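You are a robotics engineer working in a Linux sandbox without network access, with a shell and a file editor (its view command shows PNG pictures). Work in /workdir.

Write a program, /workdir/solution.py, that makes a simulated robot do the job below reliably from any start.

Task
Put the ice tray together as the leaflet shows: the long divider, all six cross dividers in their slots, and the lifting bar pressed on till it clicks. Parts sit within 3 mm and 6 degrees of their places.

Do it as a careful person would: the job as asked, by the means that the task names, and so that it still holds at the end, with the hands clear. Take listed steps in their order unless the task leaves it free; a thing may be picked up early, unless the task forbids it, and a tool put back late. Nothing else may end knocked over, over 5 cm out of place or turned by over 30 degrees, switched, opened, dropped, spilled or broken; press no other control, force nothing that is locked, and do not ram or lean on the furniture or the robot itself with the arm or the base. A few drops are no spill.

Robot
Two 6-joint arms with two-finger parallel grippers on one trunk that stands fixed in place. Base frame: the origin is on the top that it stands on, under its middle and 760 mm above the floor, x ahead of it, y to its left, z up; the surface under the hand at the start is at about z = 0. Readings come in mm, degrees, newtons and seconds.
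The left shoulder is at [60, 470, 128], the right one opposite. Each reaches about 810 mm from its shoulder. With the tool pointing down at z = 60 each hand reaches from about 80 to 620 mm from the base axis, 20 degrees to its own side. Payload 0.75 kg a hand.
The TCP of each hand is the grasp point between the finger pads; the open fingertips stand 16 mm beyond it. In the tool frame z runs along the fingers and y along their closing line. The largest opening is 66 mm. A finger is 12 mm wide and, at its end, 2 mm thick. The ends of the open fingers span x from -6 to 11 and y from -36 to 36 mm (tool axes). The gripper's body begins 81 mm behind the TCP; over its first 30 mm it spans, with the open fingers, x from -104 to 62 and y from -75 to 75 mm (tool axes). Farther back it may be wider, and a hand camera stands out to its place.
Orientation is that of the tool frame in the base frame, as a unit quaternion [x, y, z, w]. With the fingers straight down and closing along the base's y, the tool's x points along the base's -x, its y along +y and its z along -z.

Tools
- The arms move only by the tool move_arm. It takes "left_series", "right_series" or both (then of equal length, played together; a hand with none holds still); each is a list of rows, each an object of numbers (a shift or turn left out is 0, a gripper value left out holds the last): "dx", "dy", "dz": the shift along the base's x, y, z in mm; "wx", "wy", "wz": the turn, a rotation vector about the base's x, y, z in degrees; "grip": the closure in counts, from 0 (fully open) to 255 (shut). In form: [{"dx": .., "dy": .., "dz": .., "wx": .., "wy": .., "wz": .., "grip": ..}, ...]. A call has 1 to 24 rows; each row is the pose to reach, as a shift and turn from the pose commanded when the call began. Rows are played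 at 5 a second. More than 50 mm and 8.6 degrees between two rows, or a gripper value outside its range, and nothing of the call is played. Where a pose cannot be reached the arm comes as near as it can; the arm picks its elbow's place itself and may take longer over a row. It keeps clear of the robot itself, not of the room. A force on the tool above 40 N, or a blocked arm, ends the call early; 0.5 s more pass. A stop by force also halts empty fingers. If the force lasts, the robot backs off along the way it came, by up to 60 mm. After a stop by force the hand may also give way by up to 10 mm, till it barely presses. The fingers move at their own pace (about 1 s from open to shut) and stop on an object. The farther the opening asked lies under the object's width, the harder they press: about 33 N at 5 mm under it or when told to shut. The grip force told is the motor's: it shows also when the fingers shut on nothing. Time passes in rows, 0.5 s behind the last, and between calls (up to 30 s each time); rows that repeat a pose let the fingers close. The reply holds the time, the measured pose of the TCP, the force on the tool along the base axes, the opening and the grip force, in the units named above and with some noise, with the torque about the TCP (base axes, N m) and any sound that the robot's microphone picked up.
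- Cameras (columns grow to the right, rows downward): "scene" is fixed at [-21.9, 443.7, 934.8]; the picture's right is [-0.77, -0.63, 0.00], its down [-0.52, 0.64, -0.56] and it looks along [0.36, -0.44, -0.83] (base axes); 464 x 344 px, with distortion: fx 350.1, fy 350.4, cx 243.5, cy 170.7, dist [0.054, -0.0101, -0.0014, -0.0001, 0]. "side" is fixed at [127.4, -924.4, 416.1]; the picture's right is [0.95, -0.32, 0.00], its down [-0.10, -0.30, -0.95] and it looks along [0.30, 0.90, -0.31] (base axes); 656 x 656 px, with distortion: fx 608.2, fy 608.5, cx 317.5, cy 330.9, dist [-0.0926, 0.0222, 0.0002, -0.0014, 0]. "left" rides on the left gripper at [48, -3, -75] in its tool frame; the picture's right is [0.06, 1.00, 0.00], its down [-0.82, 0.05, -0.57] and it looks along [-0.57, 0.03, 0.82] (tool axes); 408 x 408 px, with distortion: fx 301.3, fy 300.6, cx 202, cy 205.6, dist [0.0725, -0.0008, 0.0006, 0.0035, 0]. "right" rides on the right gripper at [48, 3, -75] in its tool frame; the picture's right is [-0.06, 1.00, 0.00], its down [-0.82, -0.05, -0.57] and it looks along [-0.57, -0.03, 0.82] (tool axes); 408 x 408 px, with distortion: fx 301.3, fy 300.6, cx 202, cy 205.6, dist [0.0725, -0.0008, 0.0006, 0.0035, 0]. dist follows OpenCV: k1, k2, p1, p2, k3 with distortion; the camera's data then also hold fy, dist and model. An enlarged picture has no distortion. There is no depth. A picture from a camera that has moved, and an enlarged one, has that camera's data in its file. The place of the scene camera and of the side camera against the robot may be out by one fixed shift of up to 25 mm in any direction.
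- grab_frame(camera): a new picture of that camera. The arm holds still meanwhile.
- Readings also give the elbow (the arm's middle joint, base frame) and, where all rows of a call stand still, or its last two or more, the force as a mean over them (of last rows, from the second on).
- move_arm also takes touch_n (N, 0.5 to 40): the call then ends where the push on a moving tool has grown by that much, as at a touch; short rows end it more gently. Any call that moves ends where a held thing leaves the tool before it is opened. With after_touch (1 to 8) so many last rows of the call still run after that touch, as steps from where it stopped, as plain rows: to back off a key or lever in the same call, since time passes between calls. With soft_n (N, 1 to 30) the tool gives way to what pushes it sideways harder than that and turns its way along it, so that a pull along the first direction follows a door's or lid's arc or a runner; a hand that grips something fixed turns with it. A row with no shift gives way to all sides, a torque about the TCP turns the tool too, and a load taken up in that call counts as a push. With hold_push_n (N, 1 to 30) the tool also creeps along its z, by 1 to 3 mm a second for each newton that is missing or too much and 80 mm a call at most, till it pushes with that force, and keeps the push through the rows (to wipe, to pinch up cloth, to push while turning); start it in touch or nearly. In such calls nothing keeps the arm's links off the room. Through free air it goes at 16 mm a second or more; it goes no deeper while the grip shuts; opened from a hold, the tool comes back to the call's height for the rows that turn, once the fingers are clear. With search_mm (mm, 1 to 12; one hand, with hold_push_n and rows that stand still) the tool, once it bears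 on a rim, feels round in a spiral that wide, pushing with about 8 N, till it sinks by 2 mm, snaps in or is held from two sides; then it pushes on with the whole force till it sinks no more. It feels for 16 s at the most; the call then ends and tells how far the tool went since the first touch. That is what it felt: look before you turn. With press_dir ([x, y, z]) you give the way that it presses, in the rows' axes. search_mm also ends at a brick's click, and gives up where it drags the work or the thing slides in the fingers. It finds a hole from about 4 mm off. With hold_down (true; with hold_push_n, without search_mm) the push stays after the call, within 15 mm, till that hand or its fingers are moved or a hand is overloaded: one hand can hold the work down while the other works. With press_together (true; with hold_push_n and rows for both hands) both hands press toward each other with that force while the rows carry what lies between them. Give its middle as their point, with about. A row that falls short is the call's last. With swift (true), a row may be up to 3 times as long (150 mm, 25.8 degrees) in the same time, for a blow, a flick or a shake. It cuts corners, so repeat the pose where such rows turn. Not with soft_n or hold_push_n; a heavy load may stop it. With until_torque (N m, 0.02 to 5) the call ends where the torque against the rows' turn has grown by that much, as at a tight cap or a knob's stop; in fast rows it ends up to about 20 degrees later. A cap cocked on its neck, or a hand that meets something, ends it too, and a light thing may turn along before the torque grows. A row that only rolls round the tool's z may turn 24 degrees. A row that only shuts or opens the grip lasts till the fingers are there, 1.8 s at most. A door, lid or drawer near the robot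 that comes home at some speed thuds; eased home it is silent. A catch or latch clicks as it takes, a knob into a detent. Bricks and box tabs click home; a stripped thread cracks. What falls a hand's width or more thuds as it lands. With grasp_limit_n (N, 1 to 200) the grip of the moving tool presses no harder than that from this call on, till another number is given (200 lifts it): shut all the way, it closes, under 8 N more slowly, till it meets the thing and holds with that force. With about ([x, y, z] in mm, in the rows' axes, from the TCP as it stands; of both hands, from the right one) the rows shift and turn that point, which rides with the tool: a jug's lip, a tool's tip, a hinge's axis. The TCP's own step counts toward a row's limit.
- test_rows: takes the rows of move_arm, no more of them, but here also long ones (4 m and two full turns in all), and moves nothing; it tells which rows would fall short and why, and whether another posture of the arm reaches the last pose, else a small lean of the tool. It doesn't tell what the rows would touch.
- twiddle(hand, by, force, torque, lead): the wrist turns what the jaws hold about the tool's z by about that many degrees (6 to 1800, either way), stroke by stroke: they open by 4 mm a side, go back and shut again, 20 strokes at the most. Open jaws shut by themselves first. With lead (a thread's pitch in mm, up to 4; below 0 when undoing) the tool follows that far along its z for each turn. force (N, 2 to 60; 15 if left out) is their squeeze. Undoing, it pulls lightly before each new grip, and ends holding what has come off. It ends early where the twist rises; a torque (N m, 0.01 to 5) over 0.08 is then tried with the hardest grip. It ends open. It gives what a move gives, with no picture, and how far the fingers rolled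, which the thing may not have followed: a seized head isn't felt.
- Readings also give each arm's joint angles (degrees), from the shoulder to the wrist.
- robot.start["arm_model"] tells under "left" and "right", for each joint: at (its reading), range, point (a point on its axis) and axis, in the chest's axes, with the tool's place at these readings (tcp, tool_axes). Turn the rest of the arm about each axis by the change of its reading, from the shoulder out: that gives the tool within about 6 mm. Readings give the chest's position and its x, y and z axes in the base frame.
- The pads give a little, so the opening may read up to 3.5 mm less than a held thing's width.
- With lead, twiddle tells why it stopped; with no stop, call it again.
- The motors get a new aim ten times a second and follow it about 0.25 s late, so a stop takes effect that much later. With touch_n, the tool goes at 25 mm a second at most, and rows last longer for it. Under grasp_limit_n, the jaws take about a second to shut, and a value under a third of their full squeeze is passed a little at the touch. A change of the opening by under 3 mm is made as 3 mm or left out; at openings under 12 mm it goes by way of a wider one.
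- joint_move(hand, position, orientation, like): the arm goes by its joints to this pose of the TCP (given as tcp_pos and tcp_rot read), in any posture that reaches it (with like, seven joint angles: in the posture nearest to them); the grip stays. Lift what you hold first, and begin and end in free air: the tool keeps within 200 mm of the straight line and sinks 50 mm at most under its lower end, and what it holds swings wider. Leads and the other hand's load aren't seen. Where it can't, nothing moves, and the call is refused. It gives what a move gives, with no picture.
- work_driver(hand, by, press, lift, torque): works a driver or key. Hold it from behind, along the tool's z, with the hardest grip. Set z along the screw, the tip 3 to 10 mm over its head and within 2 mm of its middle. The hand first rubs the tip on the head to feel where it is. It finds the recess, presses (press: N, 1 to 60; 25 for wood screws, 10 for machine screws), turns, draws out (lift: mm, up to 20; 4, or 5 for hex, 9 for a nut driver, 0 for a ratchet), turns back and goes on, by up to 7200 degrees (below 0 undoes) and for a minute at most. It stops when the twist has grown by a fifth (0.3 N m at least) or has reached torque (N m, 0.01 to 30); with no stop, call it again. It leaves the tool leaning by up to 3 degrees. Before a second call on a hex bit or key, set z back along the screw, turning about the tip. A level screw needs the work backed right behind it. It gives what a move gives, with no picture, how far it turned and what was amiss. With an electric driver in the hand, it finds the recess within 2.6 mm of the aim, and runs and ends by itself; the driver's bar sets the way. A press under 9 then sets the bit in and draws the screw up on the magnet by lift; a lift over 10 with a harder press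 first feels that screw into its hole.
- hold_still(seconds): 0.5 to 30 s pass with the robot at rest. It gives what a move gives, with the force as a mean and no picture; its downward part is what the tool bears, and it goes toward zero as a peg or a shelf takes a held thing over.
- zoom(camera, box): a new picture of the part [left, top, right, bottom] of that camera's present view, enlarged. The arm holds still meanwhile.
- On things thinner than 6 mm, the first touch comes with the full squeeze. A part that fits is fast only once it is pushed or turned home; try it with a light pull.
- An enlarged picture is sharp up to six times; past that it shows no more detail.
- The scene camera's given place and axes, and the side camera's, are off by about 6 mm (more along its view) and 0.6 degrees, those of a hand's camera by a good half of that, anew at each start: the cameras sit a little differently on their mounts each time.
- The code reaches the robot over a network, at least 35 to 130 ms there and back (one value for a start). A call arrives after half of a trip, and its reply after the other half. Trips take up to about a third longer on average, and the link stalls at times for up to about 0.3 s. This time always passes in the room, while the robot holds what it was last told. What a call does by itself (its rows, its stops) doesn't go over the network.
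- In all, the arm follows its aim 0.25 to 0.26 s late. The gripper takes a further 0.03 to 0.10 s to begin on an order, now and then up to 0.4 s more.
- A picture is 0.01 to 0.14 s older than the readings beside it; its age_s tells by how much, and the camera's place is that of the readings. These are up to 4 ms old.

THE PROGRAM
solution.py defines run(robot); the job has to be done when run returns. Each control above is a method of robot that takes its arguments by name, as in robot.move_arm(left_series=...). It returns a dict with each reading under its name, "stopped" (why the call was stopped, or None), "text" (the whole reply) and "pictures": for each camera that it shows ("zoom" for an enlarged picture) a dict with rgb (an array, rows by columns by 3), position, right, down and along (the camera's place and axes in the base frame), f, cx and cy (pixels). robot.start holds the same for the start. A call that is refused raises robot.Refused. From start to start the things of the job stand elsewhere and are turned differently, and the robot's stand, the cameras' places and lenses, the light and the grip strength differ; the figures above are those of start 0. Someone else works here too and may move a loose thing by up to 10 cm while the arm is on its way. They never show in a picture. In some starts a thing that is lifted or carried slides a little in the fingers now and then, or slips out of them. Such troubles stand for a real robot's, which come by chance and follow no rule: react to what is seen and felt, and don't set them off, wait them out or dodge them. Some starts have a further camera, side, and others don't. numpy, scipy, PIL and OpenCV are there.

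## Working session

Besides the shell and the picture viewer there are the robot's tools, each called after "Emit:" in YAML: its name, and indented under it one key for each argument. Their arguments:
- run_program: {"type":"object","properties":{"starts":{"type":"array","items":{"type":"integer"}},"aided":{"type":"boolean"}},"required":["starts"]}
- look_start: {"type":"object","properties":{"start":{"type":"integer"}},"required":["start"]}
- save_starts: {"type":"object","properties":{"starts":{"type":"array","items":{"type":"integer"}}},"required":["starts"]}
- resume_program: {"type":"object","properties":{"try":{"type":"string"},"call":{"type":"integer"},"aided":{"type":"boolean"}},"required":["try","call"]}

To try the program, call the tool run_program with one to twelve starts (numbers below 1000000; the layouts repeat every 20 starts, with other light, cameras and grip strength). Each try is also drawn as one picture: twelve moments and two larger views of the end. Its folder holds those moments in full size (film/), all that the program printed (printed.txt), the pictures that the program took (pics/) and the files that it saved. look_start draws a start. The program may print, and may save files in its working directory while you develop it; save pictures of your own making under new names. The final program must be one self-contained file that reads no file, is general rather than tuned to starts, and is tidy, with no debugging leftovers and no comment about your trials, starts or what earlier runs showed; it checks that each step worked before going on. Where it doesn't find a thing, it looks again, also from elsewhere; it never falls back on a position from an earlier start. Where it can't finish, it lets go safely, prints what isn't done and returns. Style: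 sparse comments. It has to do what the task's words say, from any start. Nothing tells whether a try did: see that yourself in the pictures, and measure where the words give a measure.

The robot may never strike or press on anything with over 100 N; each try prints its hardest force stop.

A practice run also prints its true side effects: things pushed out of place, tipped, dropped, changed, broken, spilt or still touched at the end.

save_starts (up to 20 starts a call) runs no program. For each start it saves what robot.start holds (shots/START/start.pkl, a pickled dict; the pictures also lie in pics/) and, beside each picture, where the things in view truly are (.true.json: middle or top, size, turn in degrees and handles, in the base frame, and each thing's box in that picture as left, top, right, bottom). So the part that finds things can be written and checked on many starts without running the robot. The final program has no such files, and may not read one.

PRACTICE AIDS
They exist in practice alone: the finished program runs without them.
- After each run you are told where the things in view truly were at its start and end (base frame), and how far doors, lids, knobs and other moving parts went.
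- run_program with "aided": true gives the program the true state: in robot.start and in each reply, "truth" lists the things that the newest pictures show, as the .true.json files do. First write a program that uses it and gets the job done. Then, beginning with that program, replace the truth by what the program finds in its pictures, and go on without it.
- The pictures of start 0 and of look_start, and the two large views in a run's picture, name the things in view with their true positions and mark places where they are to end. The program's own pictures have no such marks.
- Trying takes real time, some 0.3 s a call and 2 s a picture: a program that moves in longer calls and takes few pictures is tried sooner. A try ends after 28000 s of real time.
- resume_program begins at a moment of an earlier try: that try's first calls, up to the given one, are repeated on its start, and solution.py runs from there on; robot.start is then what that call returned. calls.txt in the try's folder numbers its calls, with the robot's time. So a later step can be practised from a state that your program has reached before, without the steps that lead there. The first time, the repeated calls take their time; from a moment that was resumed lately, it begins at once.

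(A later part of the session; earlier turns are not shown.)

```bash
cd /workdir; ls; wc -l src/*.py; grep -v '^\[.*\] m[0-9]' runs/029_start69/log.txt | tail -120
```

```text
big.py
build.py
dev.py
exp
lay.py
lay2.py
m.py
mont.py
old
pics
runs
shots
solution.py
src
start0
t1.py
t10.py
t11.py
t2.py
t3.py
t4.py
t5.py
t6.py
t7.py
t8.py
t9.py
   80 src/a_geom.py
  179 src/b_shape.py
  305 src/c_vision.py
   79 src/d_belief.py
  251 src/e_arm.py
  316 src/f_scene.py
  521 src/g_job.py
  182 src/z_debug.py
 1913 total
[400 746.5] inspect [0.29, 0.7, 0.62, 0.68, 0.71, 0.66, 0.7, 0.72, 0.71] (array([245.7, -86.7,  33.7]), array([-4.3,  8.9,  1.5]))
[405 764.3] inspect [0.28, 0.56, 0.65, 0.7, 0.66, 0.66, 0.69, 0.72, 0.66] (array([205.1,  -1. ,  32.8]), array([ 4.4, -8.9, -0.9]))
[412 786.8] inspect [0.34, 0.67, 0.65, 0.71, 0.67, 0.61, 0.7, 0.72, 0.68] (array([192.2,  -5.4,  29.2]), array([ 3.5, -7.5, -5.6]))
[424 821.3] inspect [-0.12, 0.54, 0.54, 0.6, 0.53, 0.57, 0.6, 0.6, 0.57] (array([232. , -41.2,  37.6]), array([ 8.9,  4.4, -1.3]))
[431 845.0] inspect [-0.4, 0.01, 0.02, 0.01, 0.02] (array([477.1, 257. ,   7. ]), array([-5.2,  7.7,  3.7]))
[431 845.0] inspect [-0.45, 0.0, 0.07, 0.07, -0.43] (array([249.1, -36.3,  17.3]), array([ 6. ,  7.8, -1.6]))
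[439 867.6] inspect [-0.45, 0.01, 0.05, 0.03, 0.05] (array([ 378.5, -149. ,   25.8]), array([-8.9,  2.3, -3.9]))
[444 885.2] inspect [-0.45, 0.0, 0.03, 0.02, 0.03] (array([ 377.4, -183.5,    9.3]), array([-2.4,  9.2,  3.2]))
[451 905.0] inspect [-0.44, 0.02, 0.01, 0.01, 0.0] (array([334. , 118.2,   6.7]), array([9.1, 3.3, 2.5]))
[455 918.9] inspect [-0.45, 0.05, 0.03, 0.04, 0.03] (array([363.4, 118.1,   4.6]), array([2.6, 8.9, 3.8]))
[455 918.9] > pick cross divider 5
[455 918.9] grasp (11.0, 'right', 5, False, array([36.2, 14.5, 23.9])) (11.3, 'right', 5, False, array([-29.8,  14.5,  23.9])) (11.4, 'right', 5, False, array([29.8, 14.5, 23.9]))
[459 931.1] TROUBLE the cross divider 5 is not where it was
[459 931.1] > withdraw
[461 936.8] > recover cross divider 5 
[462 936.8] > find rack 
[465 942.9] > locate cross divider 5
[472 957.0] inspect [0.28, 0.72, 0.59, 0.68, 0.67, 0.74, 0.6, 0.7, 0.71] (array([246.8, -87.8,  33. ]), array([-3.9,  8. , -4.6]))
[477 973.4] inspect [0.28, 0.56, 0.22, 0.6, 0.63, 0.64, 0.64, 0.64, 0.64] (array([204.2,  -2.4,  34. ]), array([ 4.3, -8.9,  1.6]))
[484 994.1] inspect [0.27, 0.69, 0.14, 0.71, 0.67, 0.62, 0.75, 0.75, 0.68] (array([206.3,   0.6,  33.7]), array([ 3.3, -6.7, -6.6]))
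[492 1019.4] inspect [0.4, 0.65, 0.64, 0.7, 0.65, 0.72, 0.69, 0.72, 0.7] (array([227.7, -96.3,  33.5]), array([-4.4,  8.9,  1.4]))
[501 1050.5] inspect [-0.08, 0.57, 0.5, 0.6, 0.57, 0.59, 0.6, 0.59, 0.59] (array([232.7, -40.8,  35.6]), array([ 9. ,  4.3, -0.5]))
[508 1072.5] inspect [-0.4, 0.01, 0.02, 0.02, 0.02] (array([479.3, 253. ,  29.1]), array([-4.6,  7.4, -5. ]))
[508 1072.5] inspect [-0.45, 0.1, 0.14, 0.09, 0.06] (array([284.3, -10.6,   2.7]), array([-5.3, -7.5,  4. ]))
[516 1095.2] inspect [-0.45, 0.01, 0.07, 0.03, 0.04] (array([ 379.1, -151.5,    8.8]), array([-9.3,  2.5,  2.8]))
[522 1115.4] inspect [-0.45, 0.0, 0.01, 0.0, 0.01] (array([ 371.9, -182. ,   24.7]), array([-2.2,  9.1, -3.4]))
[529 1135.4] inspect [-0.44, 0.02, 0.01, 0.01, 0.0] (array([334.6, 121.9,   7.1]), array([9. , 3.5, 2.7]))
[533 1149.4] inspect [-0.44, 0.04, 0.02, 0.03, 0.02] (array([362.8, 122.4,   2.3]), array([2.7, 8.7, 4.2]))
[533 1149.4] > pick cross divider 5
[533 1149.4] grasp (16.5, 'right', 8, False, array([-29.8,  14.5,  23.9])) (17.2, 'right', 8, False, array([-36.2,  14.5,  23.9])) (17.5, 'right', 8, False, array([36.2, 14.5, 23.9]))
[538 1167.7] FORCE right [ -4.7 -15.   31.5] [228.2 -28.2  86.2]
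[538 1167.7] TROUBLE the right arm fell short
[538 1167.7] > withdraw
[542 1176.7] > recover cross divider 5 
[543 1176.7] > find rack 
[546 1184.3] > locate cross divider 5
[554 1202.2] inspect [-0.4, 0.08, 0.09] (array([288.5,   1.4,  30.5]), array([ 0.1, -0.3, 10. ]))
[558 1217.2] inspect [0.28, 0.62, 0.62, 0.72, 0.62, 0.72, 0.71, 0.72, 0.72] (array([218. , -39.2,  43.9]), array([ 5. , -8.6, -0.4]))
[563 1237.0] inspect [-0.79, 0.54, 0.58, 0.56, 0.58, 0.54, 0.58, 0.58, 0.52] (array([216.1, -39.5,  42.3]), array([-8.1, -4.5, -3.7]))
[571 1264.2] inspect [0.09, 0.59, 0.53, 0.62, 0.61, 0.66, 0.62, 0.67, 0.71] (array([215.2, -38.9,  41.1]), array([ 5.2, -8.4, -1.4]))
[577 1290.7] inspect [0.26, 0.6, 0.67, 0.71, 0.65, 0.68, 0.7, 0.71, 0.68] (array([202.7,  11.2,  34.2]), array([ 5.1, -8.1, -2.9]))
[586 1318.8] inspect [0.51, 0.65, 0.65, 0.67, 0.66, 0.67, 0.67, 0.65, 0.67] (array([243.4, -20.9,  40. ]), array([ 5.2, -8.4, -1.3]))
[590 1339.9] inspect [0.3, 0.63, 0.68, 0.65, 0.72, 0.72, 0.69, 0.71, 0.72] (array([239.3, -77.9,  33.5]), array([-5.2,  8.4,  1.4]))
[599 1370.4] inspect [0.21, 0.54, 0.6, 0.63, 0.6, 0.64, 0.63, 0.63, 0.64] (array([226.2, -25.6,  17.4]), array([-4.9,  8. ,  3.5]))
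[607 1395.5] inspect [-0.45, 0.0, 0.03, 0.01, 0.02] (array([478.1, 258.9,   6.5]), array([-6.1,  7. ,  3.8]))
[611 1405.9] inspect [-0.45, 0.04, 0.04, 0.07, 0.03] (array([458.9, 230.3,  27.3]), array([ 1.9,  9.1, -3.8]))
[619 1427.7] inspect [-0.45, 0.01, 0.01, 0.01, 0.02] (array([ 373.7, -150.8,   23. ]), array([-8.9,  3.5, -2.9]))
[624 1444.9] inspect [-0.45, 0.0, 0.01, 0.01, 0.01] (array([ 371.2, -183.6,   28.6]), array([-2.7,  8.9, -3.6]))
[631 1463.9] inspect [-0.44, 0.01, 0.01, 0.01, 0.0] (array([381.5, 134.9,   5.9]), array([-9.1, -2.5,  3.4]))
[636 1479.8] inspect [-0.44, 0.03, 0.01, 0.01, 0.02] (array([359.6, 120.5,   5.2]), array([2.5, 9.1, 3.2]))
[636 1479.8] > pick cross divider 5
[636 1479.8] grasp (7.2, 'right', 8, False, array([-36.2, -14.5,  23.9])) (7.4, 'right', 8, False, array([-29.8, -14.5,  23.9])) (7.6, 'right', 5, False, array([ 36.2, -14.5,  23.9]))
[641 1498.3] TROUBLE the cross divider 5 is not where it was
[641 1498.3] > withdraw
[643 1506.2] > recover cross divider 5 
[644 1506.2] > slide_tray 
[656 1522.9] gap 2.4 3 33.1
[657 1524.1] behind [-1.7  0.2 -0. ] [3.7 4.7 1. ]
[662 1528.5] > find rack 
[665 1535.7] > locate cross divider 5
[672 1550.3] inspect [0.24, 0.64, 0.6, 0.64, 0.58, 0.61, 0.62, 0.65, 0.65] (array([244.9, -73.1,  30.9]), array([-2.9,  9.4,  1.9]))
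[676 1570.6] inspect [0.21, 0.58, 0.71, 0.72, 0.58, 0.69, 0.68, 0.66, 0.69] (array([199. ,  13.4,  34.1]), array([ 2.9, -8.4, -4.6]))
[684 1599.3] inspect [0.28, 0.55, 0.65, 0.64, 0.59, 0.68, 0.68, 0.65, 0.67] (array([203.1,  14.8,  34.4]), array([ 2.7, -8. , -5.4]))
[691 1620.1] inspect [0.23, 0.65, 0.64, 0.71, 0.7, 0.72, 0.67, 0.73, 0.71] (array([214.5, -83.5,  32.8]), array([-3.2,  9.3,  1.6]))
[699 1647.9] inspect [-0.41, 0.05, 0.11, 0.1, 0.07] (array([378.7,   0.9,   4. ]), array([-8.9,  2.6,  3.9]))
[703 1664.0] inspect [-0.42, 0.03, 0.05, 0.04, 0.04] (array([374.2, -35.3,   5.1]), array([-1.9,  9.3,  3.2]))
[706 1672.3] inspect [-0.45, 0.06, 0.06, 0.1, -0.05] (array([247.1, -38.7,  27.8]), array([ 7.9,  5.6, -2.4]))
[710 1681.8] inspect [-0.42, 0.0, 0.01, 0.02, 0.01] (array([453.6, 298. ,  23.6]), array([ 5.3, -7.8, -3.3]))
[718 1704.1] inspect [-0.45, 0.01, 0.02, 0.01, 0.02] (array([ 372.9, -149.4,   21. ]), array([-9.3,  2.8, -2.3]))
[724 1723.2] inspect [-0.45, 0.0, 0.01, 0.01, 0.01] (array([ 368.6, -183.2,   26.2]), array([-2.1,  8.8, -4.2]))
[731 1741.9] inspect [-0.44, 0.02, 0.01, 0.02, 0.01] (array([330.7, 122.3,   6.1]), array([9. , 2.9, 3.3]))
[736 1757.1] inspect [-0.45, 0.07, 0.0, 0.0, 0.04] (array([366.1, 118.6,   3.7]), array([3. , 8.7, 4. ]))
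[736 1757.1] > pick cross divider 5
[736 1757.1] grasp (4.5, 'right', 5, False, array([-29.8, -14.5,  23.9])) (5.0, 'right', 5, False, array([-36.2, -14.5,  23.9])) (5.5, 'right', 5, False, array([ 36.2, -14.5,  23.9]))
[751 1785.4] at grasp [ 0.4  0.9 -0.1 -0.2 -0.  -0.1]
[753 1788.1] gap 39.6 47.7 32.6
[753 1788.1] TROUBLE the right hand did not get the grip it meant
[753 1788.1] > withdraw
[757 1797.0] > recover cross divider 5 
[758 1797.0] > find rack 
[761 1803.3] > locate cross divider 5
[768 1818.1] inspect [0.25, 0.65, 0.74, 0.68, 0.65, 0.74, 0.63, 0.63, 0.68] (array([198.7,  12.3,  35.5]), array([ 2.8, -8.2, -5.1]))
[773 1837.3] inspect [-0.12, 0.56, 0.45, 0.62, 0.62, 0.62, 0.62, 0.62, 0.62] (array([204.2, -35.7,  38.3]), array([-9.2, -3.2, -2.1]))
[780 1859.5] inspect [0.08, 0.65, 0.53, 0.75, 0.67, 0.71, 0.84, 0.8, 0.8] (array([206.5, -34.8,  18.7]), array([ 3.2, -9.4,  0.9]))
[780 1859.5] > pick cross divider 5
[780 1859.5] grasp (10.3, 'right', 5, False, array([29.8, 14.5, 23.9])) (10.8, 'right', 5, False, array([36.2, 14.5, 23.9])) (10.9, 'left', 5, False, array([29.8, 14.5, 23.9]))
[784 1876.0] TROUBLE the cross divider 5 is not where it was
[784 1876.0] > withdraw
[787 1887.1] > recover cross divider 5 
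[788 1887.1] > find rack 
[791 1893.3] > locate cross divider 5
[798 1908.6] inspect [0.25, 0.44, 0.19, 0.67, 0.63, 0.63, 0.61, 0.61, 0.63] (array([200.4,  13.6,  31.4]), array([ 3.2, -9. , -3.1]))
[802 1929.3] inspect [0.13, 0.64, 0.71, 0.69, 0.64, 0.68, 0.69, 0.68, 0.68] (array([223.7, -74.8,  16.9]), array([-2.7,  8. ,  5.3]))
[809 1952.1] inspect [0.06, 0.45, 0.71, 0.59, 0.72, 0.73, 0.74, 0.72, 0.76] (array([232.9, -77.4,  29.8]), array([-2.9,  9.6, -0.1]))
[809 1952.1] > pick cross divider 5
[809 1952.1] grasp (9.7, 'right', 5, False, array([ 36.2, -14.5,  23.9])) (9.9, 'right', 5, False, array([-36.2, -14.5,  23.9])) (10.1, 'right', 5, False, array([ 29.8, -14.5,  23.9]))
[814 1971.3] TROUBLE the cross divider 5 is not where it was
[814 1971.3] > withdraw
[816 1976.2] > recover cross divider 5 
[817 1976.2] > find rack 
[820 1982.5] > locate cross divider 5
[827 1997.1] inspect [0.11, 0.69, 0.62, 0.7, 0.78, 0.73, 0.78, 0.78, 0.72] (array([233.3, -78. ,  30.8]), array([-2.9,  8.5, -4.4]))
[827 1997.1] > pick cross divider 5
[827 1997.1] grasp (9.8, 'left', 5, False, array([-36.2, -14.5,  23.9])) (9.9, 'left', 5, False, array([-29.8, -14.5,  23.9])) (11.3, 'right', 5, False, array([-36.2, -14.5,  23.9]))
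[832 2019.0] TROUBLE the cross divider 5 is not where it was
[832 2019.0] > withdraw
[835 2027.6] > recover cross divider 5 
[836 2027.6] > find rack 
[839 2033.8] > locate cross divider 5
[846 2048.8] inspect [0.07, 0.69, 0.6, 0.66, 0.68, 0.74, 0.74, 0.75, 0.73] (array([219. , -81.2,  28.1]), array([-1.9,  8.9, -4.2]))
[846 2048.8] > pick cross divider 5
[846 2048.8] grasp (12.6, 'left', 5, False, array([ 29.8, -14.5,  23.9])) (12.7, 'left', 5, False, array([ 36.2, -14.5,  23.9])) (13.4, 'right', 5, False, array([ 29.8, -14.5,  23.9]))
[851 2069.3] TROUBLE the cross divider 5 is not where it was
[851 2069.3] > withdraw
[854 2078.8] tray [246.  -22.8   0.1] -161.2
[854 2078.8] rack [256.8 248.   -0.1] 90.9
[854 2078.8] board [ 242.4 -313.5   -0.1] -86.3
[854 2078.8] left offsets [ 0.1  0.1  0.1  0.9 -0.3 -0.3]
[854 2078.8] right offsets [ 0.8 -0.3  0.7 -2.   0.3  1.8]
[854 2078.8] cpu 685.790584282
```

```bash
cd /workdir; cat src/f_scene.py
```

```text
# ---------------------------------------------------------------- the things

TURNED = flat(0, 0, 180)
PAD = 3.2  # the middle of the finger pads lies this far along the tool's x
TIP = 16.0
WORK_AREA = np.array([(90, 470), (-480, 400)])  # in x and y


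def corners(T, low, high):
    return apply(T, np.stack(np.meshgrid(*zip(low, high)), -1).reshape(-1, 3))


def back(T, distance):
    return T @ pose(-Z * distance)


def hull(tool, *gaps):
    """Points on the gripper's body and on its fingers at these openings."""
    points = [corners(tool, (-104, -75, -111), (62, 75, -81))]
    for z, gap in itertools.product((TIP - 3, 8, 0, -10, -25, -40), gaps):
        wide, thick = 5 + 0.225 * (TIP - z), 1.8 + 0.325 * (TIP - z)
        across = np.outer([1, -1], [gap / 2, gap / 2 + thick]).ravel()
        points.append(apply(tool, list(itertools.product(PAD + np.linspace(-wide, wide, 5), across, [z]))))
    return np.vstack(points)


class Thing(Node):
    """Something on the table, with its size and the patch of colour that it shows from above."""

    def __init__(self, name, shape, size, colour, patch):
        super().__init__(shape=shape, name=name)
        self.size, self.colour, self.patch = np.array(size, float), colour, patch

    def outline(self):
        return corners(self.world(), self.size * [-0.5, -0.5, 0], self.size * [0.5, 0.5, 1])

    def middle(self, T=None):
        return apply(self.world() if T is None else T, Z * self.size[2] / 2)

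    def covers(self, point):
        return np.all(np.abs(apply(inv(self.world()), point))[:2] < self.size[:2] / 2)


class Part(Thing):
    """A piece to be fitted.

    It is carried by its faces, at x = hold with the fingertips at z = tip; lying flat, it is taken
    by its edges at one of the pairs (x, height) in edges. It meets the tray entry above its place.
    """

    def __init__(self, name, shape, size, colour, patch, hold, tip, edges, entry):
        super().__init__(name, shape, size, colour, patch)
        self.hold, self.tip, self.edges, self.entry = hold, tip, edges, entry
        self.flip = pose(Z * edges[0][1], rot(X * 180))
        self.place, self.home, self.grasp, self.lost, self.tried = np.eye(4), None, None, False, []

    def face_grasps(self, side=1, cost=0):
        G = pose((PAD - side * self.hold, 0, self.tip + TIP), DOWN)
        return [Grasp(turn @ G, self.size[1], self.size[2] - self.tip, cost) for turn in (np.eye(4), TURNED)]

    def inverted(self, grasp):
        return Grasp(self.flip @ grasp.T, grasp.width, grasp.depth, 10)

    def edge_grasps(self):
        half, grasps = self.size[1] / 2, []
        for rank, (x, height) in enumerate(self.edges):
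            for a, b, c in itertools.product((1, -1), repeat=3):
                R = np.array([np.cross(b * Z, c * Y), b * Z, c * Y]).T
                tip = np.array([a * x, c * min(half, 3), height / 2])
                G = pose(tip - R @ (PAD, 0, TIP), R)
                grasps += [Grasp(G, height, half + min(half, 3), rank + cost, play) for cost, play in ((5, 13), (8, 7))]
        return grasps

    def grasps(self):
        upright = self.face_grasps()
        return upright + self.face_grasps(-1, 3) + self.edge_grasps() + list(map(self.inverted, upright))


class Grasp:
    """The tool's pose in a part's frame, the width between the fingers and how deep they reach."""

    def __init__(self, T, width, depth, cost, play=13):
        self.T, self.width, self.depth, self.cost, self.opening = T, width, depth, cost, width + play
        self.upside_down, self.by_edges, closing = T[2, 2] > 0.5, abs(T[2, 1]) > 0.5, np.abs(T[:3, 1])
        self.free = np.r_[1 - closing, closing]  # the ways in which the part can slide between the pads


class Scene:
    """What stands on the table, and the ways of looking at it."""

    def __init__(self, robot):
        self.belief = Belief()
        self.arms = self.left, self.right = [Arm(robot, side, self.belief) for side in ("left", "right")]
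        self.tray = Thing("tray", tray_shape(), (246, 102, 36), PALE, (243, 99, 34))
        self.rack = Thing("rack", rack_shape(), (240, 120, 22), WOOD, (240, 120, 10))
        self.board = Thing("board", board_shape(), (260, 120, 22), WOOD, (260, 120, 10))
        self.fixtures = [self.board, self.rack, self.tray]
        self.long = Part("long divider", long_shape(), (239, 3, 42), PALE, (239, 34, 10), 0, 17,
                         [(34, 34), (68, 34), (99, 34), (115, 42)], 32)
        self.crosses = [Part(f"cross divider {k + 1}", cross_shape(), (95, 3, 47.7), BLUE, (95, 44, 15),
                             19.2, 25.7, [(33, 47.7)], 34) for k in range(6)]
        self.bar = Part("lifting bar", bar_shape(), (216, 12, 36), RED, (86, 20, 20), 0, 19,
                        [(34, 36), (58, 10), (78, 10), (100, 10)], 20)
        self.parts = [self.long] + self.crosses + [self.bar]
        self.long.parent, self.long.T = self.board, flat(0, 30, 0, 10)
        for cross, x in zip(self.crosses, RACK_SLOTS):
            cross.parent, cross.T = self.rack, flat(x, 0, 90, 10)
        for part in self.parts[:-1]:
            part.home = part.parent, part.T
        self.bar.depth_error = 5.0

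    def other(self, arm):
        return self.left if arm is self.right else self.right

    def held(self, arm):
        return next((part for part in self.parts if part.parent is arm.tool), None)

    def load(self, thing):
        """A thing and the parts that stand in it."""
        return [thing] + [part for part in self.parts if part.parent is thing]

    def marks(self, thing):
        """What a thing is known by; parts in the rack or the board may lean, and are left out."""
        return self.load(thing) if thing is self.tray else [thing]

    def obstacles(self, part):
        return [b for b in self.belief.scene if b is not part and isinstance(b, Thing)]

    def leeway(self, part, points):
        """How far these points keep from the table and from all things but this part."""
        return min(clearance(points, self.obstacles(part)), points[:, 2].min())

    def show(self, things, present=True):
        self.belief.scene = [b for b in self.belief.scene if b not in things] + things * present

    def lose(self, part):
        """Marks a part as to be looked for, near where it was last."""
        part.attach(None)
        part.lost = True
        self.show([part], False)

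    def see(self, view, thing):
        """Updates the tray, the rack or the board from a picture."""
        self.belief.doubt(thing, [0.5, 0.5, 0, 0, 0, 0.2])
        return self.belief.measure(view, thing, self.marks(thing), np.array([10, 10, 0, 0, 0, 4]))

    def see_nearest(self, view, point):
        """Ties a picture to the nearest known thing, which steadies the camera's pose."""
        known = [t for t in self.fixtures if t in self.belief.scene]
        return known and self.see(view, min(known, key=lambda t: norm(t.middle() - point)))

    def snapshot(self, arm, part, point):
        """A picture of where a part may lie, fixed in the room so that it stays good when the hand moves on."""
        view = arm.look()
        self.see_nearest(view, np.r_[point[:2], 0])
        view.camera = Node(view.camera.world())
        for finger in arm.fingers:
            view.blank(apply(finger.world(), finger.shape.points))
        if part.colour == self.tray.colour:
            for k, (length, rim) in enumerate([(123, 49.6), (51, 121.8)] * 2):
                view.blank(corners(self.tray.world() @ flat(0, 0, 90 * k), (-length, rim - 5, 0), (length, rim + 3, 38)))
        return view

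    def overviews(self, first):
        """Brings a free hand over the point first, from two sides, and then over the whole work area."""
        spots = sorted(([290, y] for y in (-300, -150, 0, 150, 300)), key=lambda p: norm(p - first[:2]))
        for point, azimuth in [(first, 0), (first, 40)] + [(spot, 0) for spot in spots]:
            arm, sign = (self.left, -1) if point[1] > 0 else (self.right, 1)
            arm, sign = (self.other(arm), -sign) if self.held(arm) else (arm, sign)
            for turn, slope in itertools.product((0, 35, 70), (20, 38)):
                place = arm.viewpoint((point[0], point[1], 0), 420, azimuth + turn * sign, slope, 20)
                if arm.tool.reach(place) is not None and self.apart(arm, place):
                    arm.go(place)
                    arm.open(66)
                    yield arm, point
                    break

    def apart(self, arm, place):
        return norm(back(place, 80)[:3, 3] - back(self.other(arm).tool.T, 80)[:3, 3]) > 250

    def area(self, point, reach=190):
        return np.clip(np.add.outer(point[:2], [-reach, reach]), WORK_AREA[:, :1], WORK_AREA[:, 1:]).ravel()

    def find(self, thing, first):
        """Looks for the tray, the rack or the board."""
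        belief, last, known = self.belief, thing.T, thing in self.belief.scene
        bodies, found = self.marks(thing) if known else self.load(thing), [(0.0, last)]
        for arm, point in self.overviews(first):
            view, hands = arm.look(), self.left.bodies + self.right.bodies
            for guess in view.rectangles(view.colours[thing.colour], thing.patch, self.area(point), hands):
                turns = sorted((guess, guess @ TURNED), key=lambda T: -T[:3, 0] @ last[:3, 0])
                for thing.T in turns if thing is self.board and not known else turns[:1]:
                    belief.reset(thing, [7, 7, 0.3, 0.05, 0.05, 3])
                    found.append(belief.match([view], thing, bodies, tries=2) + (thing.T,))
                quality, *best = max(found, key=lambda f: f[0])
                if quality > 0.72:
                    thing.T = best[2]
                    belief.accept(*best[:2])
                    return self.show(self.load(thing))
            thing.T = last
        quality, T, *_ = max(found, key=lambda f: f[0])
        if quality < 0.55:
            raise Trouble(f"the {thing.name} is not to be seen")
        thing.T = flat(T[0, 3], T[1, 3], heading(T[:3, 0]))
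        self.show(self.load(thing))

    def patches(self, view, part, point):
        """Where a part may lie, going by its colour; in a tray of the same colour, going by edges."""
        masks = [b for b in self.belief.scene if getattr(b, "colour", part.colour) == part.colour]
        masks += [self.bar] * (part is self.long and self.bar in self.belief.scene)
        searches = [(view.colours[part.colour], part.patch, self.area(point), masks)]
        if part.colour == self.tray.colour and norm(self.tray.middle()[:2] - point[:2]) < 150:
            edges = np.float32(view.distances(part.colour).min(0) < 5)
            searches.insert(0, (edges, (*part.patch[:2], 25), self.area(self.tray.middle(), 60), []))
        return [raised(T, search[1][2]) for search in searches for T in view.rectangles(*search, 2)]

    def locate(self, part):
        """Looks for a loose part: in its holder, in its slot, or lying anywhere."""
        self.lose(part)
        first = part.middle()
        slots = [holder.world() @ T for holder, T in [(self.tray, part.place)] + [part.home] * bool(part.home)]
        guesses = [([raised(T, z) for z in (0, 12, 26)], [4, 0.7, 4, 3, 5, 1])
                   for T in slots if norm(T[:2, 3] - first[:2]) < 70]
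        patches, found, enough = [], [(0.0, part.T)], 0.6 if part is self.bar else 0.75
        for arm, point in self.overviews(first):
            view = self.snapshot(arm, part, point)
            for patch in self.patches(view, part, point):
                if all(norm(patch[:2, 3] - p[:2, 3]) > 15 or abs(patch[:2, 0] @ p[:2, 1]) > 0.17 for p in patches):
                    patches.append(patch)
                    guesses.append(([patch @ pose(R=rot(X * roll)) @ pose(-Z * 0.55 * part.size[2])
                                     for roll in (0, 70, -70, 110, -110)], [6, 7, 7, 10, 8, 3]))
            while guesses and found[-1][0] < enough:
                found.append(self.inspect(arm, part, *guesses.pop(0), view))
            if found[-1][0] >= enough:
                break
        quality, T = max(found, key=lambda f: f[0])
        if quality < 0.45:
            raise Trouble(f"the {part.name} is not to be seen")
        part.T, part.lost = T, False
        self.belief.reset(part, [2, 2, 2, 3, 1.5, 1])
        self.show([part])

    def inspect(self, arm, part, poses, sigma, overview):
        """Tries these poses of the part on two close pictures; gives the best quality and pose."""
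        centre, places, views = part.middle(poses[0]), {}, [overview]
        for turn in range(0, 360, 15):
            place = arm.viewpoint(centre, 290, heading(poses[0][:3, 0]) + turn, 36, 24)
            q, inside = arm.tool.reach(place), np.all(back(place, 40)[:2, 3] < WORK_AREA[:, 1])
            if q is not None and abs(q[5]) < 135 and q[2] < 140 and inside and self.apart(arm, place):
                places[turn] = place
        askew = 50 if part is self.long else 25
        pair = max(itertools.combinations(places, 2), default=places,
                   key=lambda p: min(abs(wrap(p[0] - p[1])), 110) - sum(abs(abs(wrap(a, 180)) - askew) for a in p) / 2.5)
        for turn in pair:
            arm.go(places[turn])
            views.append(self.snapshot(arm, part, centre))
        return self.best_pose(part, poses, sigma, views)

    def rate(self, part, T, sigma, views):
        """Fits the part to the pictures from this pose; gives how likely the result is, and the result."""
        last, part.T, scene, qualities = part.T, T, self.obstacles(part) + [part], []
        self.belief.reset(part, sigma)
        T = self.belief.match(views, part, [part], tries=2, scene=scene)[1]
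        for view in views:  # each picture's place is a little off
            part.T = T
            qualities.append(Fit([view], part, [part], scene, np.diag([2.5] * 3 + [0.25] * 3)).refine((2, 1.5, 1, 0.7)))
        part.T = last
        twin = any(norm(b.middle() - part.middle(T)) < 8 for b in self.crosses if b is not part and part in self.crosses)
        sunk = -self.leeway(part, apply(T, part.shape.points[::5]))
        return sum(qualities) / 3 - 0.45 * ramp(sunk, 2.5, 5) - twin, T

    def best_pose(self, part, poses, sigma, views):
        found = [self.rate(part, T, sigma, views) for T in poses]
        # a part looks much the same upside down, or shifted along its length
        for change in (part.flip, pose(X * part.size[0] / 7), pose(-X * part.size[0] / 7), part.flip):
            quality, T = max(found, key=lambda f: f[0])
            if 0.3 < quality < 0.93:
                found.append(self.rate(part, T @ change, [5, 2, 3, 5, 2, 2], views))
        log("inspect", [round(float(f[0]), 2) for f in found], *[(T[:3, 3], T[:3, 2] * 10) for _, T in [max(found, key=lambda f: f[0])]])
        return max(found, key=lambda f: f[0])

    def tray_outline(self):
        return corners(self.tray.world(), (-130, -55, 0), (130, 55, 60))

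    def watch_from(self, arm):
        """Sets a hand where its camera sees the tray askew, clear of the other hand."""
        T, sign = self.tray.world(), 1 if arm is self.right else -1
        azimuths = sorted(sign * np.arange(45, 101, 5),
                          key=lambda a: abs(a - 70 * sign) / 200 - abs(np.sin(2 * RAD * (a - heading(T[:3, 0])))))
        places = [arm.viewpoint(apply(T, (0, 0, 35)), 390, azimuth, 53, 21) for azimuth in azimuths]
        places = [place for place in places if arm.tool.reach(place) is not None]
        if not places:
            raise Trouble("there is no place to watch the tray from")
        if norm(untwist(inv(arm.tool.T) @ places[0])) > 35:
            arm.go(places[0])
        if arm.gap < 60 and not self.held(arm):
            arm.open(66)

    def check_tray(self, arm):
        """Makes sure where the tray stands."""
        self.watch_from(arm)
        if not self.see(arm.look(self.tray_outline()), self.tray):
            self.watch_from(self.other(arm))
            self.find(self.tray, self.tray.middle())
            self.watch_from(arm)
            self.see(arm.look(self.tray_outline()), self.tray)

    def survey(self):
        for arm in self.arms:
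            arm.resume()
            self.belief.measure(arm.look(), arm.jaws, arm.fingers)
        self.find(self.board, np.array([280, -310]))
        self.find(self.rack, np.array([280, 270]))
        self.find(self.tray, np.array([300, 0]))
        self.bar.T = self.board.world()
        self.locate(self.bar)
```

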